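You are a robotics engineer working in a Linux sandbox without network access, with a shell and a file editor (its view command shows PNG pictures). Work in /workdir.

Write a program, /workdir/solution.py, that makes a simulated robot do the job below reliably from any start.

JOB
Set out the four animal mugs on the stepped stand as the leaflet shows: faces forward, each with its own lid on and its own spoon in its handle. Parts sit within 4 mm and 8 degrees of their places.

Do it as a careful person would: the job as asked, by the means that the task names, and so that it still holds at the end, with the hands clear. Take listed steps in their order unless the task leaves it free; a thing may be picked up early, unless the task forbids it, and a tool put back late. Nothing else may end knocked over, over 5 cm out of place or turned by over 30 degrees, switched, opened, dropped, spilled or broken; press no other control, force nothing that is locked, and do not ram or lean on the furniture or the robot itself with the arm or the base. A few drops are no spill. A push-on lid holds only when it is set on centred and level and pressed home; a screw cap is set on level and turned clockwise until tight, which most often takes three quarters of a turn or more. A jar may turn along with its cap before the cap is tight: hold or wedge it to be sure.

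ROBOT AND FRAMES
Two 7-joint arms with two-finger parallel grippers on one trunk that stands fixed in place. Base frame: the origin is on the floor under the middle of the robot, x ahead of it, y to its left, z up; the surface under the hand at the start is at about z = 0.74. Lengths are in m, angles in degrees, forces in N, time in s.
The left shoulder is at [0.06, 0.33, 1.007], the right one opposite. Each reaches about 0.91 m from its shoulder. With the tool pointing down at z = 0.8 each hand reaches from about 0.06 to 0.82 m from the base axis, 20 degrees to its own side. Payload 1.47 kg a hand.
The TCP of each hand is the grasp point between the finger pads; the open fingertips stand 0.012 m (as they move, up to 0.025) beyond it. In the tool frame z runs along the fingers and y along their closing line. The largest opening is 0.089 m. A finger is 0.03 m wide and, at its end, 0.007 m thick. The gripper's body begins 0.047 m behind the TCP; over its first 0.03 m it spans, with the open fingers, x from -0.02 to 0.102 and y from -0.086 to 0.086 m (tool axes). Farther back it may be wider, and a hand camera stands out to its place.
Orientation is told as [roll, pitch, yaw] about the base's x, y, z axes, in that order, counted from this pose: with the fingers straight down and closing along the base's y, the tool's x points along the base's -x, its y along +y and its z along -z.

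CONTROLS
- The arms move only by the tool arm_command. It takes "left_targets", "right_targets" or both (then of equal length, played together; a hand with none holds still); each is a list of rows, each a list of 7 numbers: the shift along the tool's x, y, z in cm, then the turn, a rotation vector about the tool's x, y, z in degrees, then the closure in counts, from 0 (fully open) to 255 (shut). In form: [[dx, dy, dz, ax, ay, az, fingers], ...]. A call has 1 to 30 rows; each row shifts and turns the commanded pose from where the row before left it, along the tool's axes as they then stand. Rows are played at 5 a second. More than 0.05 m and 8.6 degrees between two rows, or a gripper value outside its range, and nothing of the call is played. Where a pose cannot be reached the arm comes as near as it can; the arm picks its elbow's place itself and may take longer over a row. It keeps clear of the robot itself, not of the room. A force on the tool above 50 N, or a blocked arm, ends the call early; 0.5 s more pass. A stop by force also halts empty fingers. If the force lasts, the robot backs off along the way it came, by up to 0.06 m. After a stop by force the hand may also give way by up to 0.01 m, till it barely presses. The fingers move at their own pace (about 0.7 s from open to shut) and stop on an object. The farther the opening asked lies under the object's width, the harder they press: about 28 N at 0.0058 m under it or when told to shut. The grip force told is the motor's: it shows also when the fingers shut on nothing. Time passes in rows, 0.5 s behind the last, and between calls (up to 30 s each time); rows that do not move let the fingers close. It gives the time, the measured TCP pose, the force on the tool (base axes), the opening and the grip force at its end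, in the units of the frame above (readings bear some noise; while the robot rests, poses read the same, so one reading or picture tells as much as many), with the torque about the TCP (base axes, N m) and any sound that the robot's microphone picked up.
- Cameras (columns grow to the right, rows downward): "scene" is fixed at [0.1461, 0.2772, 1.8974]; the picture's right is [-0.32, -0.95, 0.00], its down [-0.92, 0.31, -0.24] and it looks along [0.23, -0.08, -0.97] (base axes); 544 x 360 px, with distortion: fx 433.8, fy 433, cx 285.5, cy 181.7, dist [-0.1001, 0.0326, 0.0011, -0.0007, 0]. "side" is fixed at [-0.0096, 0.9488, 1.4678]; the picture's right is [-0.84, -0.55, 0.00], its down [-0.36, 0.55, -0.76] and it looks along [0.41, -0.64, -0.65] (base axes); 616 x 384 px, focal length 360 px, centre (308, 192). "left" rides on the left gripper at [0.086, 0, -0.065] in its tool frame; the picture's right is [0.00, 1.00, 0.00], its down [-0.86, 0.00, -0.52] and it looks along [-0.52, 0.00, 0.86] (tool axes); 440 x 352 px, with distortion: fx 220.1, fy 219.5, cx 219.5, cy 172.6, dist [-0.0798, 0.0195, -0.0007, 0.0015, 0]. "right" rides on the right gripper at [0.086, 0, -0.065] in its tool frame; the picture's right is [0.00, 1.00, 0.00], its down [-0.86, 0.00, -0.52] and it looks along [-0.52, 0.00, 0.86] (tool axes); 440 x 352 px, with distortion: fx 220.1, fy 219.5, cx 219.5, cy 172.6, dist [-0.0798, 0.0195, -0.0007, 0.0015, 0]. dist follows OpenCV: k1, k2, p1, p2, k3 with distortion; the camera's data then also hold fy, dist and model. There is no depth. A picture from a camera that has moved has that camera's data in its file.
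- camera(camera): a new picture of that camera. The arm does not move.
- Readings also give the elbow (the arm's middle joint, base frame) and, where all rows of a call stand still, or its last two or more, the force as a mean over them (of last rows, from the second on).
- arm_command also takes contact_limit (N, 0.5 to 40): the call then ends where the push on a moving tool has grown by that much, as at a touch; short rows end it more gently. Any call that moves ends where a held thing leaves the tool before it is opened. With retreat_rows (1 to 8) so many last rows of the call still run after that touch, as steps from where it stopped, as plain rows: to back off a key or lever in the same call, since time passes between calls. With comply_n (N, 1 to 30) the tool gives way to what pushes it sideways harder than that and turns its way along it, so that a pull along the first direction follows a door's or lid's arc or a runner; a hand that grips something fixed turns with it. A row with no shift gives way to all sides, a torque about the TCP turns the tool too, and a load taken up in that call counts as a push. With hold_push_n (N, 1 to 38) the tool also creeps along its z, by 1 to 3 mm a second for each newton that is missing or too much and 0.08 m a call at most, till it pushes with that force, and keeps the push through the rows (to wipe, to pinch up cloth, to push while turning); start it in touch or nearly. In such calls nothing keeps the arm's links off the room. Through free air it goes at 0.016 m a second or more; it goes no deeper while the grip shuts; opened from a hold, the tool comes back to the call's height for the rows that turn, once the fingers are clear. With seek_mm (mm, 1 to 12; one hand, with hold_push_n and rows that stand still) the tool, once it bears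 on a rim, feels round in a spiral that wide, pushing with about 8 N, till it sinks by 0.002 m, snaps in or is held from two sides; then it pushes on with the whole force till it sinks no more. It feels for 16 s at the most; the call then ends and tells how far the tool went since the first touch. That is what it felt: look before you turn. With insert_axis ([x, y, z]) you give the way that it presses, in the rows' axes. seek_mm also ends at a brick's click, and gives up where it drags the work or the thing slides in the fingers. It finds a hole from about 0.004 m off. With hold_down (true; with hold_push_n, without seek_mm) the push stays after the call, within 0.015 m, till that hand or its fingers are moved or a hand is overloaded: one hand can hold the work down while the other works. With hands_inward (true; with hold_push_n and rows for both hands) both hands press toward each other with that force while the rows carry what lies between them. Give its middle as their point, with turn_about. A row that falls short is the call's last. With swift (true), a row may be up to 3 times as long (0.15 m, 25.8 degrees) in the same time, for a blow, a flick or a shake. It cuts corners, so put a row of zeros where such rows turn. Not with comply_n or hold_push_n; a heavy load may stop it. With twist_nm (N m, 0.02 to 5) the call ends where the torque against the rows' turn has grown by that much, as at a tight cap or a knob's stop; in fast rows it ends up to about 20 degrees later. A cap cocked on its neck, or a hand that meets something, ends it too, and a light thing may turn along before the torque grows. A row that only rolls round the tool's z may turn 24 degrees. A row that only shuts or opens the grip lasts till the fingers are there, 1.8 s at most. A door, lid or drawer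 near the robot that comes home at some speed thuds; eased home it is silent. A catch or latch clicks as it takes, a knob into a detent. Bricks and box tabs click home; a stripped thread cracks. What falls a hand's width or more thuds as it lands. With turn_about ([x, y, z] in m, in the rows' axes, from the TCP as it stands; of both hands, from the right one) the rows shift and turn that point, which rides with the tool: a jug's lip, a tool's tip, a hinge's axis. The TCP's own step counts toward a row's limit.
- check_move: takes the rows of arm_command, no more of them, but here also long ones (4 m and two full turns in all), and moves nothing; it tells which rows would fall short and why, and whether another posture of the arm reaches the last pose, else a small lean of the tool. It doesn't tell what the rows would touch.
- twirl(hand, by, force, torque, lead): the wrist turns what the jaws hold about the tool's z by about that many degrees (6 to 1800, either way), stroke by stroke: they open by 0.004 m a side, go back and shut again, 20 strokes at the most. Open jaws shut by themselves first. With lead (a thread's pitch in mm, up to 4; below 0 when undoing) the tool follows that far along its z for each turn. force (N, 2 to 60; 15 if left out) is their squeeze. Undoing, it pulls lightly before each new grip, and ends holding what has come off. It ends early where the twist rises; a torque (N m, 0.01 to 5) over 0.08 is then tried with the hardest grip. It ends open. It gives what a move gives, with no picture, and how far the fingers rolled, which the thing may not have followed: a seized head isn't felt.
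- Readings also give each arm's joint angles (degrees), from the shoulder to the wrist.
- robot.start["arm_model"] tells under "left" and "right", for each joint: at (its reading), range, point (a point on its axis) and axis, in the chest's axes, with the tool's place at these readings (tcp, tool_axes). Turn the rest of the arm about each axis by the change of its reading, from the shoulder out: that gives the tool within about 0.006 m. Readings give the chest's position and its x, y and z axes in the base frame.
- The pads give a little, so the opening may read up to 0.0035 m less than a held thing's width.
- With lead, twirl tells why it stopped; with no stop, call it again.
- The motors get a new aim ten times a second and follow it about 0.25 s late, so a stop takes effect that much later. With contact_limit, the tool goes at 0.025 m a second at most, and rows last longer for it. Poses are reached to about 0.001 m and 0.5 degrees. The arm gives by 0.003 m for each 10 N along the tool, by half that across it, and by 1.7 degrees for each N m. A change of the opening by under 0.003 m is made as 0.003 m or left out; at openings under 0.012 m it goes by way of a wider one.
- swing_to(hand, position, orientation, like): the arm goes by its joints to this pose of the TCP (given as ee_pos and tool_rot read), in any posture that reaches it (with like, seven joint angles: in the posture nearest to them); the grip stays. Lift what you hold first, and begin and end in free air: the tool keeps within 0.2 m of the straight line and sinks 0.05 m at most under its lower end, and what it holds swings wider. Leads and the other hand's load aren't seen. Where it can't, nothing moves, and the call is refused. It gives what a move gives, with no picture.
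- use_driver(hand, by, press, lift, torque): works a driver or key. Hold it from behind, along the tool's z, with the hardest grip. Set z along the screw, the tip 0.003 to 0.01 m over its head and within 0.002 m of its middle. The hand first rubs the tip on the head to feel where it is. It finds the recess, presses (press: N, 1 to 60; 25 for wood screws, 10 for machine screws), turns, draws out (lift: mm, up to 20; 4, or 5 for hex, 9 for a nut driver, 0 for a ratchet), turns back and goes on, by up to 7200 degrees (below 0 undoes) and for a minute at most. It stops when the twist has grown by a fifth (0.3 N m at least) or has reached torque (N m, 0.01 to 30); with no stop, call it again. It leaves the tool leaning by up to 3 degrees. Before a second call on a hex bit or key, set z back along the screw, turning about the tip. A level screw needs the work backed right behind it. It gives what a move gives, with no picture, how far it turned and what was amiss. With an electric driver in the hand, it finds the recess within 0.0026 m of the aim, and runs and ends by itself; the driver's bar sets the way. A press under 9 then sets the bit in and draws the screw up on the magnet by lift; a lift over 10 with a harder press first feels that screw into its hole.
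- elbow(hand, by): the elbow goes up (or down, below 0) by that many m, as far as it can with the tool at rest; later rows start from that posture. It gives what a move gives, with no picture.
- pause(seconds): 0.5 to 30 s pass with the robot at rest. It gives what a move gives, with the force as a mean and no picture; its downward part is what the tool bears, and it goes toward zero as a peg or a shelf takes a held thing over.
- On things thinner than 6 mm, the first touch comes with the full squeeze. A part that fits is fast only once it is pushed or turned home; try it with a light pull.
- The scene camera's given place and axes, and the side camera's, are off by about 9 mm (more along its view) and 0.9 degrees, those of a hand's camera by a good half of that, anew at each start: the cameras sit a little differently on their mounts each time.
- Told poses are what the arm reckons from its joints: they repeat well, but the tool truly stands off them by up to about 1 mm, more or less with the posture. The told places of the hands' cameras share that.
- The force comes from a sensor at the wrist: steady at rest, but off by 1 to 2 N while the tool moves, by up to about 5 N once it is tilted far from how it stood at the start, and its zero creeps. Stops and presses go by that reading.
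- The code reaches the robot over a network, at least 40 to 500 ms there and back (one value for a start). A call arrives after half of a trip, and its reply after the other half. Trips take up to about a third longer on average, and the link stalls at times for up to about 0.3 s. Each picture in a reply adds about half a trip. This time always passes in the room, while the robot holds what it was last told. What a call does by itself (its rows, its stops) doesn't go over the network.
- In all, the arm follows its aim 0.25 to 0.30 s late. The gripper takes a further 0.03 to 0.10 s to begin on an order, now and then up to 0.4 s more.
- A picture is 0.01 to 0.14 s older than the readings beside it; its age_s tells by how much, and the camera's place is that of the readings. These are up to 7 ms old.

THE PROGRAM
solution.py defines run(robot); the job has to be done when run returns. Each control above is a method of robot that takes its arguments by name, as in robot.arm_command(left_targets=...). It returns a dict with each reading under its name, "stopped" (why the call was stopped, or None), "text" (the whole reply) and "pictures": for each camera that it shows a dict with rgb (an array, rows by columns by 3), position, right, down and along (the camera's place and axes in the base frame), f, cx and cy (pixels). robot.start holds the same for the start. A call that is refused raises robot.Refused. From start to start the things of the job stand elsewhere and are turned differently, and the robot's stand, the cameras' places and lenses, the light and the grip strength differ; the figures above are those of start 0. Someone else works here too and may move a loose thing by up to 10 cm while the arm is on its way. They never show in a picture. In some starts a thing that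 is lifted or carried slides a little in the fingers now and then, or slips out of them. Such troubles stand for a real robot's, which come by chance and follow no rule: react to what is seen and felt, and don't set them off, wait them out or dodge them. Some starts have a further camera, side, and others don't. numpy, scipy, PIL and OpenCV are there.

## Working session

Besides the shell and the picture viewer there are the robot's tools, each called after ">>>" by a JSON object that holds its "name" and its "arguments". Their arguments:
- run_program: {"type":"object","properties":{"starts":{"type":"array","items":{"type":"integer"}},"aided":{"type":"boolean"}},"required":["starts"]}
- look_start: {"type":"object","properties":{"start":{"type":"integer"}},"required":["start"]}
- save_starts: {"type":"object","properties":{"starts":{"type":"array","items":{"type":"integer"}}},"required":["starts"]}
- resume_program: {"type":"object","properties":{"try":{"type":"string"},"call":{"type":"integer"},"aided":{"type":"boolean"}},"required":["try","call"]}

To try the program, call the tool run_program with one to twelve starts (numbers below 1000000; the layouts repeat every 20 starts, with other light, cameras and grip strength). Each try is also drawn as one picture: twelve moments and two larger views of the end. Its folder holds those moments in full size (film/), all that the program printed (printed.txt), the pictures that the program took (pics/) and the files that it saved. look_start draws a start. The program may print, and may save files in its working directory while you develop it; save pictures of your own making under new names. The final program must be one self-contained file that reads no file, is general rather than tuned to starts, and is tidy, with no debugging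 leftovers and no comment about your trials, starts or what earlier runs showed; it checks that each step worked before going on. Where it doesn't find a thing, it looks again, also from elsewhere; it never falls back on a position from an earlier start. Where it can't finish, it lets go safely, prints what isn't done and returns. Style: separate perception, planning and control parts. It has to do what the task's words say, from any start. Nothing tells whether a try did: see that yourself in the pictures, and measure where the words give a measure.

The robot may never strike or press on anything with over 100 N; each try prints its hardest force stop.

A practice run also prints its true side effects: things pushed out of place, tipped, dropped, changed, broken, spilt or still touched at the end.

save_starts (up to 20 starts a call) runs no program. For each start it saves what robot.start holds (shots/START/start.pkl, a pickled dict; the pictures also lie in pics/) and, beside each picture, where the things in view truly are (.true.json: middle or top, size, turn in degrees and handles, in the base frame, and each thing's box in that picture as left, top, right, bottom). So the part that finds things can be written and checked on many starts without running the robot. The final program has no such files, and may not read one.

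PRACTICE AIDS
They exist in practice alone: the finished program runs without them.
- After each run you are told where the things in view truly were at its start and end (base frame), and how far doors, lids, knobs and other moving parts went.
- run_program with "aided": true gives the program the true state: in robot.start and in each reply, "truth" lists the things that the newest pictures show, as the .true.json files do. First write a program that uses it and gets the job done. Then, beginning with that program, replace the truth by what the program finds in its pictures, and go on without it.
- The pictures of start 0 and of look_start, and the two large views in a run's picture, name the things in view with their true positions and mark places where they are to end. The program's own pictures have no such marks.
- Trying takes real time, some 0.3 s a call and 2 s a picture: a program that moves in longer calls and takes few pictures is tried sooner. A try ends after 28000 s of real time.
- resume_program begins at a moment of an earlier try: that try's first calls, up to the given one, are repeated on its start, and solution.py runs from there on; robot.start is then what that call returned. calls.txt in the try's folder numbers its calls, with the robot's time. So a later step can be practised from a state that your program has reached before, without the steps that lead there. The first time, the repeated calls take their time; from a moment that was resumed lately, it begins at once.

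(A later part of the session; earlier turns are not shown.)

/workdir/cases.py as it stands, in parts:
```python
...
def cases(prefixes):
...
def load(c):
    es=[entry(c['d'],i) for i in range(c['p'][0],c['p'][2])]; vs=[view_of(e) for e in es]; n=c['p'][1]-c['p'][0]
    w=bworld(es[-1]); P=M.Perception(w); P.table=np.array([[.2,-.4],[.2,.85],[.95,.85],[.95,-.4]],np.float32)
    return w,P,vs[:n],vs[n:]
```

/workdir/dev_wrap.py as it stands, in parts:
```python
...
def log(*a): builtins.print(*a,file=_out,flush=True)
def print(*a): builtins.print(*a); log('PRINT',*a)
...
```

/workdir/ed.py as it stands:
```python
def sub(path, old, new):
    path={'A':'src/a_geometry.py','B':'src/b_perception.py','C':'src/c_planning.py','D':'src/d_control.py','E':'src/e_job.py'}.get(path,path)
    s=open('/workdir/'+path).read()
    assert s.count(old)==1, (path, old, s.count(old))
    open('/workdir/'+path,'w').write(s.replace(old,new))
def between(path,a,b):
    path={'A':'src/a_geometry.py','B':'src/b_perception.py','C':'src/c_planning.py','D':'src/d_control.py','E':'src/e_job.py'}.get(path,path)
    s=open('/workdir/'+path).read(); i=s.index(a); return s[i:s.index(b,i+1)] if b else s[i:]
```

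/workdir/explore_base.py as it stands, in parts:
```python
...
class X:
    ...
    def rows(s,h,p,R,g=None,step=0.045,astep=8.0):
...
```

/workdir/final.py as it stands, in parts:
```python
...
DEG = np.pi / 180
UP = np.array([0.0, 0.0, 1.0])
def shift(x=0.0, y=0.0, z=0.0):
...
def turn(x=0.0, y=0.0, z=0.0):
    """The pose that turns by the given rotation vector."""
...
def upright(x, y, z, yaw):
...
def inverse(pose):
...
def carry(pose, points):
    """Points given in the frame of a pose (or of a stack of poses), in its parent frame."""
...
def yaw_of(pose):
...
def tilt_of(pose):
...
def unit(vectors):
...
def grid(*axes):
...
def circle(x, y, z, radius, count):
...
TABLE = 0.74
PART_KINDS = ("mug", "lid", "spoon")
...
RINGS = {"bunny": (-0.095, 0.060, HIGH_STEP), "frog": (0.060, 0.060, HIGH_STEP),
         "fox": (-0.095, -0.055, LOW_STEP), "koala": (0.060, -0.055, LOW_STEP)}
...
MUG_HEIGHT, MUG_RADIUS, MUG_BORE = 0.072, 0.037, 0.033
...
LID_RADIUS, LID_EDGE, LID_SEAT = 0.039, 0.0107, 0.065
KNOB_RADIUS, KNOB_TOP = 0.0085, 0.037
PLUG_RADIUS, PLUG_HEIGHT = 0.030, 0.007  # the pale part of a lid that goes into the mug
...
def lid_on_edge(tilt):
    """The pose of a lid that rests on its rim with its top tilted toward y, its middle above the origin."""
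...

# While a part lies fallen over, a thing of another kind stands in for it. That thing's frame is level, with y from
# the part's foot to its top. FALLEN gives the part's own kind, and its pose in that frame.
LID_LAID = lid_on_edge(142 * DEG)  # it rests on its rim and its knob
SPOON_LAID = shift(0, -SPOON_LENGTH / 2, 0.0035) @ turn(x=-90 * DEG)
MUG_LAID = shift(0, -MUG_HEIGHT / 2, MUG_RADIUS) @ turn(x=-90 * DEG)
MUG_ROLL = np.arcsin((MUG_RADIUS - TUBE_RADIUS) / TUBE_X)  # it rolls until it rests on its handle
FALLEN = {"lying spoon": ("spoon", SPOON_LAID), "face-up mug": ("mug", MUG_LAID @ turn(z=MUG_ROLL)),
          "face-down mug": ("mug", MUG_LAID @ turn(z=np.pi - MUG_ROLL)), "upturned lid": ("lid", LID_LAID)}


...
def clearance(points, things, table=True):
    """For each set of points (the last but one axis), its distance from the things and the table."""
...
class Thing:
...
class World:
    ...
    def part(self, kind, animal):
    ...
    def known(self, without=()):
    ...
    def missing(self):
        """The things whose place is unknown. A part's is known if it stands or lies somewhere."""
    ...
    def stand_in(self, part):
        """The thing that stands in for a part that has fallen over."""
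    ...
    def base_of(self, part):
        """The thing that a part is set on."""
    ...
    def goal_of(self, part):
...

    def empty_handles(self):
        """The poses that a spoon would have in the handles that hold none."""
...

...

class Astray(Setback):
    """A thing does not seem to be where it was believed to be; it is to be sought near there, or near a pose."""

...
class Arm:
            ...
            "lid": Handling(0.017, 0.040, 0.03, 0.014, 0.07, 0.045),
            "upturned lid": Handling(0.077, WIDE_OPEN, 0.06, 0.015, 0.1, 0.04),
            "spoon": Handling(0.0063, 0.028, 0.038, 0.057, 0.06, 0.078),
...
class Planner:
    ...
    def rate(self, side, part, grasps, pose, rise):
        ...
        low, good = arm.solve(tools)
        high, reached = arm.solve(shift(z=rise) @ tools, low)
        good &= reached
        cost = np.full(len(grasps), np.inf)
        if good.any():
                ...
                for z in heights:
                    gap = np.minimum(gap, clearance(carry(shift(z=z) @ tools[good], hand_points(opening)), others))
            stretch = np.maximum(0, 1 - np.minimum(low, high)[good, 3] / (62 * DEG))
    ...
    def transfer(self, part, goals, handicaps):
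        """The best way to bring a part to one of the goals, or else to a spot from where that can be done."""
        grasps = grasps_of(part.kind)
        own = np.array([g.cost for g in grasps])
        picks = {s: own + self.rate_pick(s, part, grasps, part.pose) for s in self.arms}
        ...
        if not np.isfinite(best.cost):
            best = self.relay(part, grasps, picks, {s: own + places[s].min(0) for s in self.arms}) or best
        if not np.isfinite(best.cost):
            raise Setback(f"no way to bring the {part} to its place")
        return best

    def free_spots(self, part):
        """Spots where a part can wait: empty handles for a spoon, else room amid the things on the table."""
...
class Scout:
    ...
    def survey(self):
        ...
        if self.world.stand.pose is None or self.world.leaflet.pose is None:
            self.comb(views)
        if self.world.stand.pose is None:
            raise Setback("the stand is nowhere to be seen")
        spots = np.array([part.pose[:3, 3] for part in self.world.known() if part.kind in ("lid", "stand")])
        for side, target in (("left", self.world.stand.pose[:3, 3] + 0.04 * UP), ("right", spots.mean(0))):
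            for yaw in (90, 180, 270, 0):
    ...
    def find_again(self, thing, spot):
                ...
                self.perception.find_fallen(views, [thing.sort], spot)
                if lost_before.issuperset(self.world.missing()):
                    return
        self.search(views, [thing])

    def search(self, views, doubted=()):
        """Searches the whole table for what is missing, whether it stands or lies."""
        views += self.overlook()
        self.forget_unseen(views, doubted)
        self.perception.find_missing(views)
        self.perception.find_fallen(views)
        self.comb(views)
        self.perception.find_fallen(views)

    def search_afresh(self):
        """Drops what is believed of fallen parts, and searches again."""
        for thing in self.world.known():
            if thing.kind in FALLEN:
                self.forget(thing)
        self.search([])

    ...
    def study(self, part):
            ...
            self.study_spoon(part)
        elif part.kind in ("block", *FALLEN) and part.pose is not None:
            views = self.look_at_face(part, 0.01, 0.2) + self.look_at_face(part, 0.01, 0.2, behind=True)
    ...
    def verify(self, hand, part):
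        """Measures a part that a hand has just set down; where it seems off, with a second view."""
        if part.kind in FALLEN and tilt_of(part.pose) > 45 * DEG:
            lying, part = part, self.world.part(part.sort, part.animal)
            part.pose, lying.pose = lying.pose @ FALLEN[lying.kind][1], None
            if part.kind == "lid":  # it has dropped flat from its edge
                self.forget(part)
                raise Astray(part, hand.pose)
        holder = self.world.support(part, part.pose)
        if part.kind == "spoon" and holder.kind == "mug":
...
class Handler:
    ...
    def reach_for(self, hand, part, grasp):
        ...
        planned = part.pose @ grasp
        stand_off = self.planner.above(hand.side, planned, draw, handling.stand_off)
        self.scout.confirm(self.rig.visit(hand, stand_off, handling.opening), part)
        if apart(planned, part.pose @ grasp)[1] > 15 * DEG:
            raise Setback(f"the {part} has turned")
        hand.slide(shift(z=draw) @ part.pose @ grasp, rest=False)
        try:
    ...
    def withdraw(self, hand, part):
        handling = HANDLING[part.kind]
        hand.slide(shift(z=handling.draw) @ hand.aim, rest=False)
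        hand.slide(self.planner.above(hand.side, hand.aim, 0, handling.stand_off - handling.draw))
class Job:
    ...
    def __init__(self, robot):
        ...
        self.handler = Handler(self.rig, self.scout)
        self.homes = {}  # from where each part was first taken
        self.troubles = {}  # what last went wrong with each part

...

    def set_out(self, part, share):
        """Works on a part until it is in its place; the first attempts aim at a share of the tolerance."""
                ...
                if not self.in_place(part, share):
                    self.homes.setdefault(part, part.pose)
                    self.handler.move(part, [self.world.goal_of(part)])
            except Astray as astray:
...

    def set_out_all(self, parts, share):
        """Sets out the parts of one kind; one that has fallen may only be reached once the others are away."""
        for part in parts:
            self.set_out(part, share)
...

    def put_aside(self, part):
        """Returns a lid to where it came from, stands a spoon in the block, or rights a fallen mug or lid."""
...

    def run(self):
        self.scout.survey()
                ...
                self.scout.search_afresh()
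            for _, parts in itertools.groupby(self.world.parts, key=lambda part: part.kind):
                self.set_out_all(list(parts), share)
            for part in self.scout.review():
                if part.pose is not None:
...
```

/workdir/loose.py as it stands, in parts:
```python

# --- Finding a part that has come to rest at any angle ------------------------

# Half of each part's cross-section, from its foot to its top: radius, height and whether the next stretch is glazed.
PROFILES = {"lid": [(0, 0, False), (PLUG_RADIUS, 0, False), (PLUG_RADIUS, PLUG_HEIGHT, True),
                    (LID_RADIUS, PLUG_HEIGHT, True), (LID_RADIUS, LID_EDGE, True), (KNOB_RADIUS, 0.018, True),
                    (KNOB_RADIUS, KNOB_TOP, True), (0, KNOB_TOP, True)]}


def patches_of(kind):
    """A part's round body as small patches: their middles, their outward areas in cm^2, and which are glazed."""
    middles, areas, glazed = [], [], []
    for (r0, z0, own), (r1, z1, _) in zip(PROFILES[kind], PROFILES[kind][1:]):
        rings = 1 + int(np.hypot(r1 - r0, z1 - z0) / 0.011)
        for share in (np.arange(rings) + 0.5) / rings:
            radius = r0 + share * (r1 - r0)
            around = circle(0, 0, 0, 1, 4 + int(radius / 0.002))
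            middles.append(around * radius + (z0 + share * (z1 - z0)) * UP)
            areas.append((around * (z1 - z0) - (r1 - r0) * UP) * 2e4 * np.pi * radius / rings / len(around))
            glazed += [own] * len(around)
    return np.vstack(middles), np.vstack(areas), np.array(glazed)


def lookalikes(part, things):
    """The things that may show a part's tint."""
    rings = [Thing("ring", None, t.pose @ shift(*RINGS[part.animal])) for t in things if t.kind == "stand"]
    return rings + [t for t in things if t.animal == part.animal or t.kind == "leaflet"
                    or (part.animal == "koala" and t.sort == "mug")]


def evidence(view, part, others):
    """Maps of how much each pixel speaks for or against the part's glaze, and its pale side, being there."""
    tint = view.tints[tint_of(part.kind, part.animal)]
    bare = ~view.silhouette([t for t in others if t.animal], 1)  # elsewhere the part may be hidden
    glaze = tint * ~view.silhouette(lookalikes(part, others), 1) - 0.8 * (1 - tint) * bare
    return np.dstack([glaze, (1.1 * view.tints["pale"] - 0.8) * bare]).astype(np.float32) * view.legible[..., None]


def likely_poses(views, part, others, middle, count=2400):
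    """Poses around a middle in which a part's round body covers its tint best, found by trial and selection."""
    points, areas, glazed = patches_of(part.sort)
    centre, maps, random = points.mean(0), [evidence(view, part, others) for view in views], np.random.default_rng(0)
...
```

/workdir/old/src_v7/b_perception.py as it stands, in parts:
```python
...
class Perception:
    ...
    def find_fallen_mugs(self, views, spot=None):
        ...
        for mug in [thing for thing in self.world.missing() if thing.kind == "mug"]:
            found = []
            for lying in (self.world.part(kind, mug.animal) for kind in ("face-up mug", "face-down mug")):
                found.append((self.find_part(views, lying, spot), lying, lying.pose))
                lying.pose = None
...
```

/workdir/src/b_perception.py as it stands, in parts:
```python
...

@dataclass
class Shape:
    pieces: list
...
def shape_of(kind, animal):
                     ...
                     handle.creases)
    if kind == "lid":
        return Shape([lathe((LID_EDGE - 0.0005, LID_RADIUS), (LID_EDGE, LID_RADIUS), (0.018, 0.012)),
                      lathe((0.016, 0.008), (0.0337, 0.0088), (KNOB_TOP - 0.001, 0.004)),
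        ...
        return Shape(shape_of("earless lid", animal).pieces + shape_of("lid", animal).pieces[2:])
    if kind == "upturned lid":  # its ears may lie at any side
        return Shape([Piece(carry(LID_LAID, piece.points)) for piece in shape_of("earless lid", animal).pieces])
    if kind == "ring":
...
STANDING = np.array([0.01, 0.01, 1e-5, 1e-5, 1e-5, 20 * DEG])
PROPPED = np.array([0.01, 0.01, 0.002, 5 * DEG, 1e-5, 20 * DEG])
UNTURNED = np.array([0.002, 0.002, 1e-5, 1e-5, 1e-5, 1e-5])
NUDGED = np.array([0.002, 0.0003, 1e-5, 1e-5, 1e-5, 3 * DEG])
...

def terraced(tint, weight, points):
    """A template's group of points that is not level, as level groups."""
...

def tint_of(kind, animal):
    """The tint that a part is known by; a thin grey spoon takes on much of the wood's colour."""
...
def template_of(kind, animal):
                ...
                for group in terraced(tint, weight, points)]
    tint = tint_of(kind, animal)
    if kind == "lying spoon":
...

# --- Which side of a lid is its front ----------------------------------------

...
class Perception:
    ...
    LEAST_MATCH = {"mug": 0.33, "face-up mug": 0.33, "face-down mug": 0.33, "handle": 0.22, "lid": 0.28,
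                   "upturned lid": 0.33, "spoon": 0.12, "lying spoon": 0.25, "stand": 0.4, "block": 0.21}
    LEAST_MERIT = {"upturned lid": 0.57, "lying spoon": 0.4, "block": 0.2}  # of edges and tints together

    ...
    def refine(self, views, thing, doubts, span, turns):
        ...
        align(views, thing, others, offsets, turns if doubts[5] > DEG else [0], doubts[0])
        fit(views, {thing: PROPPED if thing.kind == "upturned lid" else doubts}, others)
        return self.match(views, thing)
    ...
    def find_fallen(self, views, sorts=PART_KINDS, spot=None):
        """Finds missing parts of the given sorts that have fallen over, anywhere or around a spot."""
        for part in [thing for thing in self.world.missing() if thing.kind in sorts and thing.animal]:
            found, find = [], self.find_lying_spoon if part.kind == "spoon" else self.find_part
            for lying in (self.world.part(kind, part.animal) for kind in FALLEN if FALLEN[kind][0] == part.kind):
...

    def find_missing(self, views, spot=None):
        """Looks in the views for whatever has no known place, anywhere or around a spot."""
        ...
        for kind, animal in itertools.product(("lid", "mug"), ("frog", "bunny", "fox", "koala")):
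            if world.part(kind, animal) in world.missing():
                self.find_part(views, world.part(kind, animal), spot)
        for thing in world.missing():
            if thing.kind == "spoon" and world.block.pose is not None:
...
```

```bash
cd /workdir; cat > t_x.py <<'E'
from cases import *
exe('loose.py')
import itertools,collections
res=collections.defaultdict(list)
for i,c in enumerate(cases(['039'])):
    w,P,far,near=load(c); part=w.part('lid',c['animal']); others=w.known()
    sp=w.part('mug',c['animal']).pose[:2,3]
    pts=M.grid(c['centre'][0]+.03+np.arange(-.22,.22,.008),c['centre'][1]-.03+np.arange(-.22,.22,.008),M.TABLE+np.arange(.012,.165,.008))
    gap=M.clearance(pts[:,None],others); pts=pts[(gap>0.004)&(gap<.035)&(pts[:,0]>.2)]
    pts=pts[:len(pts)//100*100]
    ev=[M.evidence(v,part,others)[...,0] for v in far]; px=[v.project(pts).reshape(-1,100,2) for v in far]
    for sg,lam in itertools.product((3,6,10),(0.3,1,2)):
        sc=sum(M.sample(cv2.GaussianBlur(np.where(e>0,e,lam*e),(0,0),sg),p).ravel() for e,p in zip(ev,px))
        k=9
        for j in range(9):
            b=pts[sc.argmax()]
            if np.linalg.norm(b-c['centre'])<.04: k=j; break
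            sc[np.linalg.norm(pts-b,axis=1)<.05]=-9
        res[sg,lam].append(k)
for k,v in res.items(): print(k,''.join(map(str,v)))
E
export OMP_NUM_THREADS=1 OPENBLAS_NUM_THREADS=1; python t_x.py
```

```text
(3, 0.3) 0000000030000000000000000
(3, 1) 0000000030000000000000000
(3, 2) 0000000040000000000000000
(6, 0.3) 0000000030000000000000000
(6, 1) 0000000030000900000000000
(6, 2) 0090000000000900000099000
(10, 0.3) 0000000000000000000000000
(10, 1) 0090000000000900000099000
(10, 2) 0990000009000909000099000
```

```bash
cd /workdir; python - <<'E'
from ed import *
# ---------------- geometry
sub('A','''# While a part lies fallen over, a thing of another kind stands in for it. That thing's frame is level, with y from
# the part's foot to its top. FALLEN gives the part's own kind, and its pose in that frame.
''','''# While a part lies fallen over, a thing of another kind stands in for it. FALLEN gives the part's own kind, and its
# pose in that thing's frame: either the part's own frame, or one that lies level with y from its foot to its top.
''')
sub('A','''          "face-down mug": ("mug", MUG_LAID @ turn(z=np.pi - MUG_ROLL)), "upturned lid": ("lid", LID_LAID)}
''','''          "face-down mug": ("mug", MUG_LAID @ turn(z=np.pi - MUG_ROLL)), "askew lid": ("lid", np.eye(4)),
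          "edge-up lid": ("lid", np.eye(4)), "upturned lid": ("lid", LID_LAID)}
LOOSE_LIDS = [kind for kind, (sort, _) in FALLEN.items() if sort == "lid"]
''')
sub('A','''    def empty_handles(self):''','''    def mugs_around(self, thing):
        """The standing mugs close to a thing, the nearest first."""
        gaps = {mug: clearance(thing.pose[None, :3, 3], [mug], table=False)
                for mug in self.known([thing]) if mug.kind == "mug"}
        return sorted((mug for mug in gaps if gaps[mug] < 0.06), key=gaps.get)

    def empty_handles(self):''')
sub('A','''class Astray(Setback):''','''class NoWay(Setback):
    """There is no plan for moving a part as things stand."""


class Astray(Setback):''')
# ---------------- perception
sub('B',between('B','def terraced(','def tint_of('),'')
sub('B',between('B','''    if kind == "upturned lid":
        plug, rim, around''','    tint = tint_of(kind, animal)'),'')
sub('B','PROPPED = np.array([0.01, 0.01, 0.002, 5 * DEG, 1e-5, 20 * DEG])\n','''LOOSE = np.array([0.01, 0.01, 0.01, 20 * DEG, 20 * DEG, 10 * DEG])
PROPPED = np.array([0.003, 0.003, 0.002, 3 * DEG, 3 * DEG, 5 * DEG])
''')
sub('B','PROPPED if thing.kind == "upturned lid" else doubts','PROPPED if thing.kind in LOOSE_LIDS else doubts')
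sub('B','''                   "upturned lid": 0.33, "spoon": 0.12, "lying spoon": 0.25, "stand": 0.4, "block": 0.21}
    LEAST_MERIT = {"upturned lid": 0.57, "lying spoon": 0.4, "block": 0.2}''','''                   "spoon": 0.12, "lying spoon": 0.25, "stand": 0.4, "block": 0.21, **dict.fromkeys(LOOSE_LIDS, 0.3)}
    LEAST_MERIT = {"lying spoon": 0.4, "block": 0.2}''')
sub('B','''# --- Which side of a lid is its front ---''','''# --- Finding a part that has come to rest at any angle -----------------------

# Half of a part's cross-section, from its foot to its top: radius, height and whether the next stretch is glazed.
PROFILES = {"lid": [(0, 0, False), (PLUG_RADIUS, 0, False), (PLUG_RADIUS, PLUG_HEIGHT, True),
                    (LID_RADIUS, PLUG_HEIGHT, True), (LID_RADIUS, LID_EDGE, True), (KNOB_RADIUS, 0.018, True),
                    (KNOB_RADIUS, KNOB_TOP, True), (0, KNOB_TOP, True)]}


def patches_of(kind):
    """A part's round body as small patches: their middles, their outward areas, and which of them are glazed."""
    middles, areas, glazed = [], [], []
    for (r0, z0, own), (r1, z1, _) in zip(PROFILES[kind], PROFILES[kind][1:]):
        rings = 1 + int(np.hypot(r1 - r0, z1 - z0) / 0.011)
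        for share in (np.arange(rings) + 0.5) / rings:
            radius = r0 + share * (r1 - r0)
            around = circle(0, 0, 0, 1, 4 + int(radius / 0.002))
            middles.append(around * radius + (z0 + share * (z1 - z0)) * UP)
            areas.append((around * (z1 - z0) - (r1 - r0) * UP) * 2 * np.pi * radius / rings / len(around))
            glazed += [own] * len(around)
    return np.vstack(middles), np.vstack(areas), np.array(glazed)


def evidence(view, part, others, against):
    """Maps of how much each pixel speaks for a part's glaze, and for its pale side; a wrong tint counts against."""
    rings = [Thing("ring", pose=t.pose @ shift(*RINGS[part.animal])) for t in others if t.kind == "stand"]
    alike = [t for t in others if t.animal == part.animal or t.kind == "leaflet"
             or (part.animal, t.sort) == ("koala", "mug")]
    tint, pale = view.tints[tint_of(part.kind, part.animal)], view.tints["pale"]
    bare = ~view.silhouette([t for t in others if t.animal], 1)  # elsewhere the part may be hidden
    maps = [tint * ~view.silhouette(rings + alike, 1) - against * (1 - tint) * bare,
            (0.3 * pale - against * (1 - pale)) * bare]
    return np.dstack(maps).astype(np.float32) * view.legible[..., None]


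def likely_pose(views, part, others, middle, count=2400):
    """The pose around a middle in which a part's round body covers its tint best, found by trial and selection."""
    points, areas, glazed = patches_of(part.sort)
    maps, random = [evidence(view, part, others, 0.8) for view in views], np.random.default_rng(0)
    spots, turns = middle + random.normal(0, 0.014, (count, 3)), Rotation.from_quat(random.normal(size=(count, 4)))
    for play in 0.7 ** np.arange(8):
        poses = np.tile(np.eye(4), (count, 1, 1))
        poses[:, :3, :3], poses[:, :3, 3] = turns.as_matrix(), spots - turns.apply(points.mean(0))
        placed = carry(poses, points)
        scores = -0.2 * len(views) * np.abs(clearance(placed[:, ::3], others)).clip(0.005)  # it rests on something
        for view, image in zip(views, maps):
            facing = np.maximum(turns.inv().apply(unit(view.pose[:3, 3] - spots)) @ areas.T, 0)
            seen = sample(cv2.GaussianBlur(image, (0, 0), 1 + 4 * play), view.project(placed))
            scores += (facing * np.where(glazed, seen[..., 0], seen[..., 1])).sum(1)
        parents = np.tile(np.argsort(-scores)[:count // 12], 12)
        spots = spots[parents] + random.normal(0, 0.006 * play, (count, 3))
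        turns = turns[parents] * Rotation.from_rotvec(random.normal(0, 0.25 * play, (count, 3)))
    return poses[parents[0]]


def lid_kind_at(pose):
    """The kind of thing that a lid at a pose is, by how it can be taken, and that thing's pose."""
    tilt = tilt_of(pose)
    if tilt < 4 * DEG and abs(pose[2, 3] - TABLE) < 0.003:
        return "lid", upright(*pose[:2, 3], TABLE, yaw_of(pose))
    if tilt < 120 * DEG:
        return "askew lid" if tilt < 58 * DEG and abs(pose[2, 1]) < pose[2, 2] else "edge-up lid", pose
    return "upturned lid", pose @ turn(z=np.arctan2(pose[2, 0], -pose[2, 1])) @ inverse(LID_LAID)


# --- Which side of a lid is its front ---''')
sub('B','''        """Finds missing parts of the given sorts that have fallen over, anywhere or around a spot."""
        for part in [thing for thing in self.world.missing() if thing.kind in sorts and thing.animal]:
''','''        """Finds missing mugs and spoons of the given sorts that have fallen over, anywhere or around a spot."""
        for part in [thing for thing in self.world.missing() if thing.kind in {"mug", "spoon"} & set(sorts)]:
''')
sub('B','''    def find_missing(self, views, spot=None):''','''    def hiding_places(self, views, part, count=3):
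        """The places on the table, or on the things on it, with most of a part's tint that nothing explains."""
        chart, others = Chart([]), self.world.known()
        spots = chart.spots[::2, ::2][self.on_table(chart, 0)[::2, ::2]]
        places = np.array([np.insert(spots, 2, TABLE + z, axis=1) for z in np.arange(0.012, 0.17, 0.008)])
        gaps, found = clearance(places[:, :, None], others), []
        scores = ((gaps > 0.004) & (gaps < 0.035)) * sum(
            sample(cv2.GaussianBlur(evidence(view, part, others, 0.25)[..., 0], (0, 0), 8), view.project(places))
            for view in views)
        while len(found) < count and scores.max() > 0.1:
            found.append(places[np.unravel_index(scores.argmax(), scores.shape)])
            scores[np.linalg.norm(places - found[-1], axis=2) < 0.05] = 0
        return found

    def find_loose_lid(self, views, lid, middle):
        """Finds a lid at any angle in close views of a place; tells whether it is there."""
        others, offsets = self.world.known(), grid(*[spread(0.014, 0.002)] * 3)
        likely, found = likely_pose(views, lid, others, middle), []
        starts = [likely @ turn(*way) for way in np.vstack([np.zeros(3), circle(0, 0, 0, 18 * DEG, 5)])]
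        for start in starts + [shift(*(middle - 0.012 * UP))]:
            body = Thing("earless lid", lid.animal, start)
            align(views, body, others, offsets, [0])
            fit(views, {body: LOOSE}, others, reaches=(6, 5, 4, 3, 2, 1.5))
            found.append((self.match(views, body), body.pose))
        whole = Thing("askew lid", lid.animal, max(found, key=lambda pair: pair[0])[1])
        align(views, whole, others, np.zeros((1, 3)), range(0, 180, 6))
        fit(views, {whole: LOOSE}, others)
        if not self.shows(views, whole) or glaze_share(views, whole, others) < 0.15:
            return False
        kind, pose = lid_kind_at(whole.pose)
        self.world.part(kind, lid.animal).pose = pose
        return True

    def lies_level(self, views, lid):
        loose = Thing("askew lid", lid.animal, lid.pose)
        fit(best_views(views, lid, 5), {loose: LOOSE}, self.world.known([lid]), reaches=(5, 4, 3, 2, 1.5))
        return tilt_of(loose.pose) < 5 * DEG and abs((loose.pose - lid.pose)[2, 3]) < 0.0035

    def find_missing(self, views, spot=None):''')
sub('B','''            if world.part(kind, animal) in world.missing():
                self.find_part(views, world.part(kind, animal), spot)
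''','''            part = world.part(kind, animal)
            if part in world.missing() and self.find_part(views, part, spot) and kind == "lid":
                if self.cameras["left"].calibrated and not self.lies_level(views, part):
                    part.pose = None
''')
# ---------------- planning
sub('C','''            "upturned lid": Handling(''','''            "askew lid": Handling(0.017, 0.040, 0.05, 0.014, 0.08, 0.045),
            "edge-up lid": Handling(0.014, 0.036, 0.07, 0.015, 0.09, 0.04),
            "upturned lid": Handling(''')
sub('C','''    if kind == "lid":
        return [grasp(0.030''','''    if kind == "edge-up lid":  # by both faces, between the ears
        return [Grasp(turn(z=(ears + way) * DEG) @ shift(0.023, 0, 0.007) @ turn(y=-90 * DEG) @ turn(z=side * DEG)
                      @ shift(z=-tip), abs(way - 90) / 40)
                for ears in (0, 180) for way in range(50, 131, 10) for side in (90, -90)]
    if kind in ("lid", "askew lid"):
        return [grasp(0.030''')
sub('C','''@dataclass
class Transfer:''','''def raised(tools, height):
    """Tool poses that are moved up as steeply as they can be without moving across the pads."""
    poses, across = tools.copy(), tools[..., :3, 1]
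    poses[..., :3, 3] += height * unit(UP - across[..., 2:] * across)
    return poses


@dataclass
class Transfer:''')
sub('C','''        high, reached = arm.solve(shift(z=rise) @ tools, low)
        good &= reached
''','''        high, reached = arm.solve(raised(tools, rise), low)
        good &= reached
''')
sub('C','clearance(carry(shift(z=z) @ tools[good], hand_points(opening)), others)','clearance(carry(raised(tools[good], z), hand_points(opening)), others)')
sub('C','''        grasps = grasps_of(part.kind)
        own =''','''        if part.kind in FALLEN and self.pinned(part):
            raise NoWay(f"the {part} lies under something")
        grasps = grasps_of(part.kind)
        own =''')
sub('C','''            best = self.relay(part, grasps, picks, {s: own + places[s].min(0) for s in self.arms}) or best
        if not np.isfinite(best.cost):
            raise Setback(f"no way''','''            best = self.relay(part, grasps, picks, {s: own + places[s].min(0) for s in self.arms}) or best
        if not np.isfinite(best.cost):
            raise NoWay(f"no way''')
sub('C','''    def free_spots(self, part):''','''    def pinned(self, part):
        """Whether a mug would be in the way of lifting a part straight up."""
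        points = carry(part.pose, np.vstack([piece.points for piece in shape_of(part.kind, part.animal).pieces]))
        lifted = points + np.arange(0.006, 0.07, 0.006)[:, None, None] * UP
        return clearance(lifted, self.world.mugs_around(part), table=False).min() < -0.004

    def aside_goals(self, part):
        """Where a part can be put out of the way, or be let go so that it comes upright."""
        if part.kind == "spoon":
            return self.world.empty_sockets()
        if part.kind == "lying spoon":
            return [seat @ turn(z=yaw * DEG) @ inverse(SPOON_LAID)
                    for seat in self.world.empty_sockets()[:2] for yaw in range(0, 360, 30)]
        ends = {"upturned lid": [lid_on_edge(tilt * DEG) for tilt in (50, 65)],
                "edge-up lid": [lid_on_edge(50 * DEG) @ turn(z=yaw) for yaw in (0, np.pi)]}.get(part.kind, [np.eye(4)])
        laid = FALLEN[part.kind][1] if part.kind in FALLEN else np.eye(4)
        return [pose @ end @ inverse(laid) for end in ends for side in self.arms
                for pose in self.resting_poses(part, [side])]

    def free_spots(self, part):''')
# ---------------- job
sub('E','''                if lost_before.issuperset(self.world.missing()):
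                    return
        self.search(views, [thing])
''','''                if lost_before.issuperset(self.world.missing()):
                    return
        self.find_loose(views, [part for part in self.world.missing() if part not in lost_before])
        if not lost_before.issuperset(self.world.missing()):
            self.search(views, [thing])

    def find_loose(self, views, things):
        """Looks closely at the places where the lids among the things may have come to rest at an angle."""
        for lid in [thing for thing in things if thing.kind == "lid"]:
            mug = self.world.base_of(lid)
            on_mug = [] if mug.pose is None else [mug.pose[:3, 3] + (MUG_HEIGHT + 0.012) * UP]
            for place in self.perception.hiding_places(views, lid) + on_mug:
                close = [view for yaw in range(45, 360, 90)
                         for view in self.rig.look_at(Sight(place, yaw * DEG, 66 * DEG, 0.24))]
                if len(close) > 1 and self.perception.find_loose_lid(close, lid, place):
                    for neighbour in self.world.mugs_around(self.world.stand_in(lid)):
                        self.perception.recognise(close, neighbour)
                    break
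''')
sub('E','''        self.comb(views)
        self.perception.find_fallen(views)

''','''        self.comb(views)
        self.perception.find_fallen(views)
        self.find_loose(views, self.world.missing())

''')
sub('E','''        elif part.kind in ("block", *FALLEN) and part.pose is not None:''','''        elif part.kind in ("block", *FALLEN) and part.sort != "lid" and part.pose is not None:''')
sub('E','''        if part.kind in FALLEN and tilt_of(part.pose) > 45 * DEG:
            lying, part = part, self.world.part(part.sort, part.animal)
            part.pose, lying.pose = lying.pose @ FALLEN[lying.kind][1], None
            if part.kind == "lid":  # it has dropped flat from its edge
                self.forget(part)
                raise Astray(part, hand.pose)
''','''        if part.kind in LOOSE_LIDS:  # it settles once it is let go
            self.forget(part)
            raise Astray(self.world.part("lid", part.animal), hand.pose)
        if part.kind in FALLEN and tilt_of(part.pose) > 45 * DEG:
            lying, part = part, self.world.part(part.sort, part.animal)
            part.pose, lying.pose = lying.pose @ FALLEN[lying.kind][1], None
''')
sub('E','''        stand_off = self.planner.above(hand.side, planned, draw, handling.stand_off)
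''','''        stand_off = self.planner.above(hand.side, raised(planned, draw), 0, handling.stand_off - draw)
''')
sub('E','hand.slide(shift(z=draw) @ part.pose @ grasp, rest=False)','hand.slide(raised(part.pose @ grasp, draw), rest=False)')
sub('E','hand.slide(shift(z=handling.draw) @ hand.aim, rest=False)','hand.slide(raised(hand.aim, handling.draw), rest=False)')
sub('E','''        self.homes = {}  # from where each part was first taken
''','')
sub('E','''                    self.homes.setdefault(part, part.pose)
''','')
sub('E',between('E','    def set_out(self, part, share):','    def set_out_all('),'''    def due(self, part, share):
        """Whether a part is to be moved now: it has fallen, or is not in its place while its base is."""
        if part.pose is None:
            return part not in self.world.missing()
        base = self.world.base_of(part)
        ready = base.pose is not None if part.kind == "mug" else self.in_place(base)
        return ready and not self.in_place(part, share)

    def set_out(self, part, share):
        """Works on a part until it is in its place; the first attempts aim at a share of the tolerance."""
        for attempt in range(self.ATTEMPTS):
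            if not self.due(part, share if attempt < 3 else self.PASSABLE):
                return
            try:
                if part.pose is None:
                    self.rescue(self.world.stand_in(part))
                    continue
                self.clear(part)
                self.scout.study(part)
                if not self.in_place(part, share):
                    self.handler.move(part, [self.world.goal_of(part)])
            except Astray as astray:
                self.scout.find_again(astray.thing, astray.spot)
            except Setback as setback:
                self.troubles[part] = setback

''')
sub('E',between('E','    def put_aside(self, part):','    def run(self):'),'''    def clear(self, part):
        for rider in self.world.riders(part)[::-1]:
            self.put_aside(rider)

    def put_aside(self, part):
        """Stands a spoon in the block, or a mug or a lid upright on the table."""
        self.clear(part)
        self.scout.study(part)
        if part.kind == "lying spoon":
            self.scout.study(self.world.block)
        goals = self.rig.planner.aside_goals(part)
        if not goals:
            raise Setback(f"there is no place for the {part}")
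        self.handler.move(part, goals)

    def rescue(self, fallen):
        """Picks a fallen part up or, where mugs on the stand hem it in, takes one of them away."""
        try:
            self.put_aside(fallen)
        except NoWay:
            for mug in filter(self.world.on_display, self.world.mugs_around(fallen)):
                with contextlib.suppress(NoWay):
                    self.put_aside(mug)
                    raise Astray(fallen) from None
            raise

''')
sub('E','''            for _, parts in itertools.groupby(self.world.parts, key=lambda part: part.kind):
                self.set_out_all(list(parts), share)
''','''            for step, kind in enumerate(PART_KINDS):
                self.set_out_all(kind, share)
                for earlier in PART_KINDS[:step + 1] if step else ():  # a rescue may have undone some of them
                    self.set_out_all(earlier, self.PASSABLE)
''')
sub('E','''    def set_out_all(self, parts, share):
        """Sets out the parts of one kind; one that has fallen may only be reached once the others are away."""
''','''    def set_out_all(self, kind, share):
        """Sets out the parts of one kind; one that has fallen may only be reached once the others are away."""
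        parts = [part for part in self.world.parts if part.kind == kind]
''')
E
cat > t_x.py <<'E'
from cases import *
ims=[]
for i,c in enumerate(cases(['039'])):
    w,P,far,near=load(c); part=w.part('lid',c['animal']); t0=time.time(); s=''
    if P.find_part(far,part,c['centre'][:2]): s=f"level:{P.lies_level(far,part)}/{P.lies_level(far[:2],part)}"
    part.pose=None
    hp=P.hiding_places(far,part); ds=[int(1000*np.linalg.norm(b-c['centre'])) for b in hp]; t1=time.time()
    ok=P.find_loose_lid(near,part,hp[int(np.argmin(ds))]); 
    if ok:
        lid=w.stand_in(part); T=lid.pose@(M.FALLEN[lid.kind][1] if lid.kind in M.FALLEN else np.eye(4))
        s+=f" {lid.kind} m{P.match(near,lid):.2f} d{1000*np.linalg.norm(M.carry(T,np.array([0,0,.022 if c['animal']=='bunny' else .018]))-c['centre']):.0f} tilt{M.tilt_of(T)/M.DEG:.0f}/{c['tilt']:.0f}"
    print(i,c['animal'],ds,s)
    im=draw(near[0],[lid] if ok else [],w.known(),scale=2,crop=(c['centre'],50),mask=False); cv2.putText(im,f"{i}",(3,14),0,.5,(0,255,255),1); ims.append(im)
print(t1-t0,time.time()-t1)
ims=[ims[i] for i in (0,1,2,5,6,8,9,12,14,15,19,20,21,22)]
cv2.imwrite('v/x.png',np.vstack([np.hstack(ims[i:i+7]) for i in range(0,len(ims),7)]))
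E
export OMP_NUM_THREADS=1 OPENBLAS_NUM_THREADS=1; python t_x.py
```

```text
0 bunny [23, 42, 32] level:False/False askew lid m0.55 d2 tilt23/20
1 koala [385, 398, 624] 
2 fox [21, 35]  edge-up lid m0.55 d1 tilt83/83
3 frog [23, 39, 67]  askew lid m0.45 d1 tilt0/0
4 bunny [14, 41, 41] level:True/True lid m0.65 d1 tilt0/0
5 koala [27, 25, 76]  askew lid m0.51 d1 tilt7/7
6 fox [29, 25, 62]  askew lid m0.53 d1 tilt53/52
7 frog [29, 26, 34] level:True/True lid m0.58 d1 tilt0/0
8 koala [35, 75, 66] level:False/False askew lid m0.46 d1 tilt10/9
9 fox [11, 53, 108]  edge-up lid m0.54 d1 tilt67/67
10 frog [25, 58, 32]  askew lid m0.45 d1 tilt0/0
11 bunny [16, 38, 46] level:True/True lid m0.64 d1 tilt0/0
12 koala [270, 279, 5] 
13 fox [45]  upturned lid m0.79 d1 tilt166/167
14 frog [9, 55, 84]  askew lid m0.47 d0 tilt16/16
15 bunny [29, 36, 77]  upturned lid m0.66 d1 tilt136/136
16 koala [22, 35, 341] level:True/True lid m0.58 d1 tilt0/0
17 fox [15, 41, 37] level:True/True lid m0.64 d1 tilt0/0
18 frog [30, 37, 74]  askew lid m0.43 d2 tilt0/0
19 koala [30, 222, 664] level:False/False askew lid m0.48 d1 tilt9/9
20 fox [4, 54, 48]  edge-up lid m0.52 d1 tilt81/81
21 frog [29, 30, 32]  upturned lid m0.61 d1 tilt125/125
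22 bunny [10, 52, 50]  edge-up lid m0.52 d0 tilt55/56
23 koala [13, 316, 165]  upturned lid m0.76 d1 tilt142/143
24 fox [13, 43, 41] level:True/True lid m0.62 d1 tilt0/0
1.2404377460479736 4.4597156047821045
```

View /workdir/v/x.png

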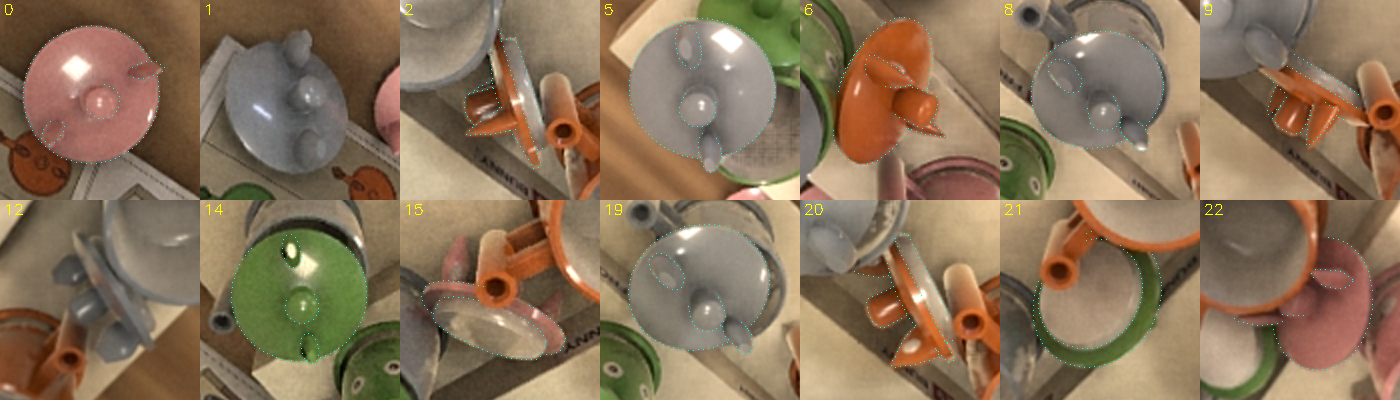

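```bash
cd /workdir; cat > t_x.py <<'E'
from cases import *
C=cases(['039']); rows=[]
for i in (1,12):
    c=C[i]; w,P,far,near=load(c); part=w.part('lid',c['animal']); o=w.known()
    T=M.likely_pose(near,part,o,c['centre']); b=M.Thing('earless lid','koala',T)
    print(np.round(1000*(M.carry(T,np.array([0,0,.018]))-c['centre'])),M.tilt_of(T)/M.DEG,c['tilt'],P.find_loose_lid(near,part,c['centre']))
    ims=[]
    for v in near:
        ims.append(draw(v,[b],o,scale=2,crop=(c['centre'],50),mask=False))
        e=M.evidence(v,part,o,.8)[...,0]; r=v.rgb; v.rgb=np.dstack([-e,e,0*e]).clip(0)*255; ims.append(draw(v,[],scale=2,crop=(c['centre'],50),mask=False)); v.rgb=r
    rows.append(np.hstack(ims))
cv2.imwrite('v/x.png',np.vstack(rows))
E
export OMP_NUM_THREADS=1 OPENBLAS_NUM_THREADS=1; python t_x.py
```

```text
[-2. -1. -0.] 59.656602830199695 56.0 True
[-8. -4. -2.] 58.04175628065197 73.0 False
```

View /workdir/v/x.png

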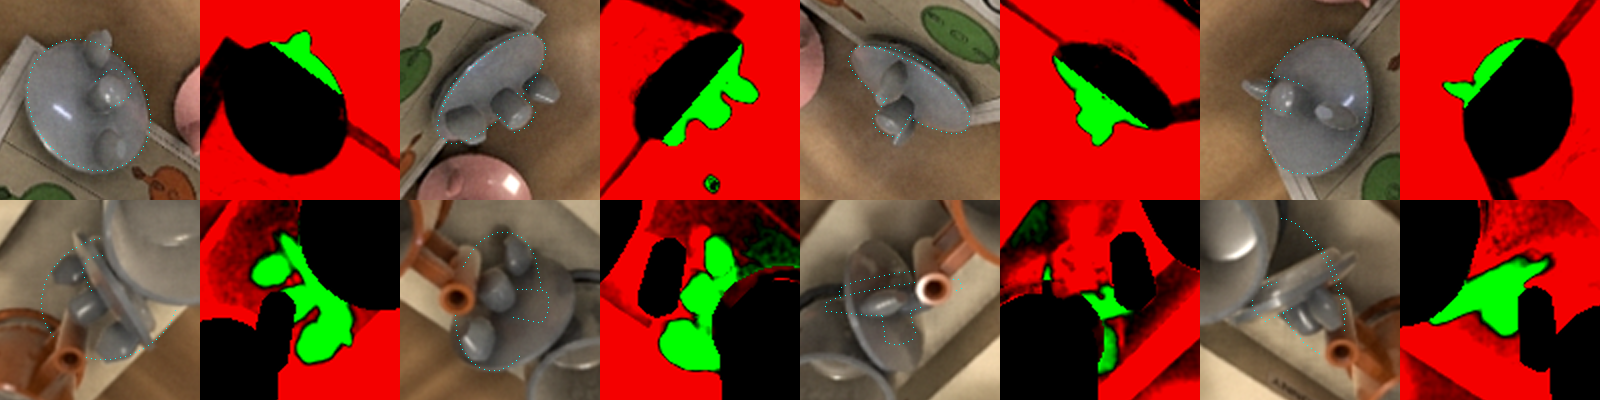

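```bash
cd /workdir; python - <<'E'
from ed import *
sub('B',between('B','def likely_pose(','def lid_kind_at('),'''def likely_poses(views, part, others, middle, tribes=24, size=100):
    """Poses around a middle in which a part's round body covers its tint well, the best first.

    Each is the best of a tribe of random poses that starts out with another attitude and is bred by selection.
    """
    points, areas, glazed = patches_of(part.sort)
    maps, random = [evidence(view, part, others, 0.8) for view in views], np.random.default_rng(0)
    spots = middle + random.normal(0, 0.016, (tribes * size, 3))
    spiral = np.c_[np.arccos(np.linspace(0.96, -0.96, tribes)), 137.5 * DEG * np.arange(tribes)]
    turns = Rotation.from_euler("xz", spiral.repeat(size, 0))
    for play in 0.75 ** np.arange(8):
        turns = turns * Rotation.from_rotvec(random.normal(0, 0.15 * play, spots.shape))
        spots = spots + random.normal(0, 0.008 * play, spots.shape)
        poses = np.tile(np.eye(4), (len(spots), 1, 1))
        poses[:, :3, :3], poses[:, :3, 3] = turns.as_matrix(), spots - turns.apply(points.mean(0))
        placed = carry(poses, points)
        scores = -0.2 * len(views) * np.abs(clearance(placed[:, ::3], others)).clip(0.005)  # it rests on something
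        for view, image in zip(views, maps):
            facing = np.maximum(turns.inv().apply(unit(view.pose[:3, 3] - spots)) @ areas.T, 0)
            seen = sample(cv2.GaussianBlur(image, (0, 0), 1 + 4 * play), view.project(placed))
            scores += (facing * np.where(glazed, seen[..., 0], seen[..., 1])).sum(1)
        ranks = np.argsort(-scores.reshape(tribes, size)) + size * np.arange(tribes)[:, None]
        parents = ranks[:, np.arange(size) % 8].ravel()
        spots, turns = spots[parents], turns[parents]
    return poses[sorted(ranks[:, 0], key=lambda best: -scores[best])]


''')
sub('B','''        likely, found = likely_pose(views, lid, others, middle), []
        starts = [likely @ turn(*way) for way in np.vstack([np.zeros(3), circle(0, 0, 0, 18 * DEG, 5)])]
        for start in starts + [shift(*(middle - 0.012 * UP))]:
''','''        found = []
        for start in [*likely_poses(views, lid, others, middle)[:16], shift(*(middle - 0.012 * UP))]:
''')
sub('B','''            found.append((self.match(views, body), body.pose))
''','''            found.append((self.match(views, body), body.pose))
            if found[-1][0] > 0.45:
                break
''')
sub('B','grid(*[spread(0.014, 0.002)] * 3)','grid(*[spread(0.01, 0.002)] * 3)')
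sub('B','''    alike = [t for t in others if t.animal == part.animal or t.kind == "leaflet"
             or (part.animal, t.sort) == ("koala", "mug")]
''','''    alike = [t for t in others if t.animal == part.animal or (part.animal, t.sort) == ("koala", "mug")]
    weight = ~view.silhouette(rings + alike, 1) * (1 - 0.6 * view.silhouette(t for t in others if t.kind == "leaflet"))
''')
sub('B','''    maps = [tint * ~view.silhouette(rings + alike, 1) - against * (1 - tint) * bare,
            (0.3 * pale - against * (1 - pale)) * bare]
''','''    maps = [tint * weight - against * (1 - tint) * bare, (0.3 * pale - against * (1 - pale)) * bare]
''')
sub('B','part, count=3):','part, count=4):')
sub('B','found[-1], axis=2) < 0.05] = 0','found[-1], axis=2) < 0.065] = 0')
sub('cases.py','[[.2,-.4],[.2,.85],[.95,.85],[.95,-.4]]','[[w.stand.pose[0,3]-.19,-.35],[w.stand.pose[0,3]-.19,.8],[.95,.8],[.95,-.35]]')
E
cat > t_loose.py <<'E'
from cases import *
for i,c in enumerate(cases(sys.argv[1:])):
    w,P,far,near=load(c); part=w.part('lid',c['animal']); t0=time.time(); s=''
    hp=P.hiding_places(far,part); ds=[int(1000*np.linalg.norm(b-c['centre'])) for b in hp]; t1=time.time()
    ok=P.find_loose_lid(near,part,hp[next((j for j,d in enumerate(ds) if d<55),0)]); 
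    if ok:
        lid=w.stand_in(part); T=lid.pose@(M.FALLEN[lid.kind][1] if lid.kind in M.FALLEN else np.eye(4))
        s+=f" {lid.kind} m{P.match(near,lid):.2f} d{1000*np.linalg.norm(M.carry(T,np.array([0,0,.022 if c['animal']=='bunny' else .018]))-c['centre']):.0f} t{M.tilt_of(T)/M.DEG:.0f}/{c['tilt']:.0f}"
    print(i,c['animal'],ds[:1] if ds[0]<55 else ds,s,f"{time.time()-t1:.0f}s",end='; ')
E
export OMP_NUM_THREADS=1 OPENBLAS_NUM_THREADS=1; python t_loose.py 039
```

```text
0 bunny [23]  askew lid m0.58 d2 t21/20 2s; 1 koala [385, 10, 151, 121]  edge-up lid m0.52 d2 t59/56 2s; 2 fox [21]  edge-up lid m0.55 d1 t83/83 3s; 3 frog [23]  askew lid m0.45 d1 t0/0 3s; 4 bunny [14]  lid m0.65 d1 t0/0 3s; 5 koala [27]  askew lid m0.51 d1 t7/7 3s; 6 fox [29]  askew lid m0.54 d1 t53/52 3s; 7 frog [29]  lid m0.58 d1 t0/0 2s; 8 koala [35]  askew lid m0.46 d1 t10/9 3s; 9 fox [11]  edge-up lid m0.54 d1 t67/67 3s; 10 frog [25]  askew lid m0.45 d1 t0/0 3s; 11 bunny [16]  lid m0.64 d1 t0/0 3s; 12 koala [5]  edge-up lid m0.46 d1 t73/73 5s; 13 fox [244, 45, 317]  upturned lid m0.79 d1 t167/167 4s; 14 frog [9]  askew lid m0.47 d0 t16/16 3s; 15 bunny [29]  upturned lid m0.66 d1 t136/136 3s; 16 koala [35]  lid m0.58 d1 t0/0 3s; 17 fox [15]  lid m0.64 d1 t0/0 2s; 18 frog [30]  askew lid m0.43 d2 t0/0 3s; 19 koala [30]  askew lid m0.48 d1 t9/9 3s; 20 fox [4]  edge-up lid m0.53 d1 t81/81 3s; 21 frog [29]  upturned lid m0.61 d1 t126/125 3s; 22 bunny [10]  edge-up lid m0.53 d0 t55/56 3s; 23 koala [13]  upturned lid m0.76 d1 t142/143 3s; 24 fox [13]  lid m0.63 d1 t0/0 3s; 
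```

```bash
cd /workdir; cat > t_x.py <<'E'
from cases import *
for i,c in enumerate(cases(['039'])):
    if c['tilt']<1 and c['centre'][2]<.77: continue
    w,P,far,near=load(c); part=w.part('lid',c['animal']); P.find_loose_lid(near,part,c['centre']); lid=w.stand_in(part)
    st=pickle.load(open(c['d']+'/log.pkl','rb'))[0]; ch=np.array(st['chest position'])
    pl=M.Planner(w,{s:M.Arm(st['arm_model'][s],ch) for s in ('left','right')}); w.first_spots=[np.array(p) for p in ((.3,-.25),(.6,-.15),(.3,.65),(.55,.6))]
    t0=time.time(); s=''
    try:
        goals=pl.aside_goals(lid); tr=pl.transfer(lid,goals,dict(left=0,right=0)); T=lid.pose@tr.grasp.tool; G=tr.goal@tr.grasp.tool
        s=f"{tr.side} cost{tr.cost:.1f} lean{180-M.tilt_of(T)/M.DEG:.0f}>{180-M.tilt_of(G)/M.DEG:.0f} roll{np.degrees(np.arcsin(T[2,1])):.0f}"+('' if any(tr.goal is g for g in goals) else ' RELAY')
    except M.NoWay as e:
        s=str(e)
        for mug in w.mugs_around(lid):
            try: tr=pl.transfer(mug,pl.aside_goals(mug),dict(left=0,right=0)); s+=f' | {mug} ok'
            except M.NoWay: s+=f' | {mug} no'
    print(i,lid,int(c['tilt']),s,f"{time.time()-t0:.0f}s")
E
export OMP_NUM_THREADS=1 OPENBLAS_NUM_THREADS=1; python t_x.py
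```

```text
0 bunny askew lid 20 left cost0.0 lean20>0 roll-8 3s
1 koala edge-up lid 56 no way to bring the koala edge-up lid to its place 6s
2 fox edge-up lid 83 no way to bring the fox edge-up lid to its place | fox mug ok | koala mug ok 21s
3 frog askew lid 0 left cost0.0 lean0>0 roll-0 3s
5 koala askew lid 7 left cost0.0 lean7>0 roll-5 3s
6 fox askew lid 52 right cost2.3 lean39>24 roll34 3s
8 koala askew lid 9 left cost0.0 lean10>0 roll4 3s
9 fox edge-up lid 67 the fox edge-up lid lies under something | fox mug ok | koala mug ok 18s
10 frog askew lid 0 left cost0.0 lean0>0 roll0 4s
12 koala edge-up lid 73 left cost3.8 lean82>54 roll-17 6s
13 fox upturned lid 167 no way to bring the fox upturned lid to its place 3s
14 frog askew lid 16 left cost0.0 lean16>0 roll7 3s
15 bunny upturned lid 136 the bunny upturned lid lies under something | fox mug ok | koala mug ok 18s
18 frog askew lid 0 left cost0.0 lean0>0 roll0 3s
19 koala askew lid 9 left cost0.0 lean9>0 roll3 4s
20 fox edge-up lid 81 no way to bring the fox edge-up lid to its place | fox mug ok | koala mug ok 23s
21 frog upturned lid 125 no way to bring the frog upturned lid to its place | fox mug ok | koala mug ok 19s
22 bunny edge-up lid 56 the bunny edge-up lid lies under something | bunny mug ok | fox mug ok 17s
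23 koala upturned lid 143 left cost3.8 lean28>49 roll0 3s
```

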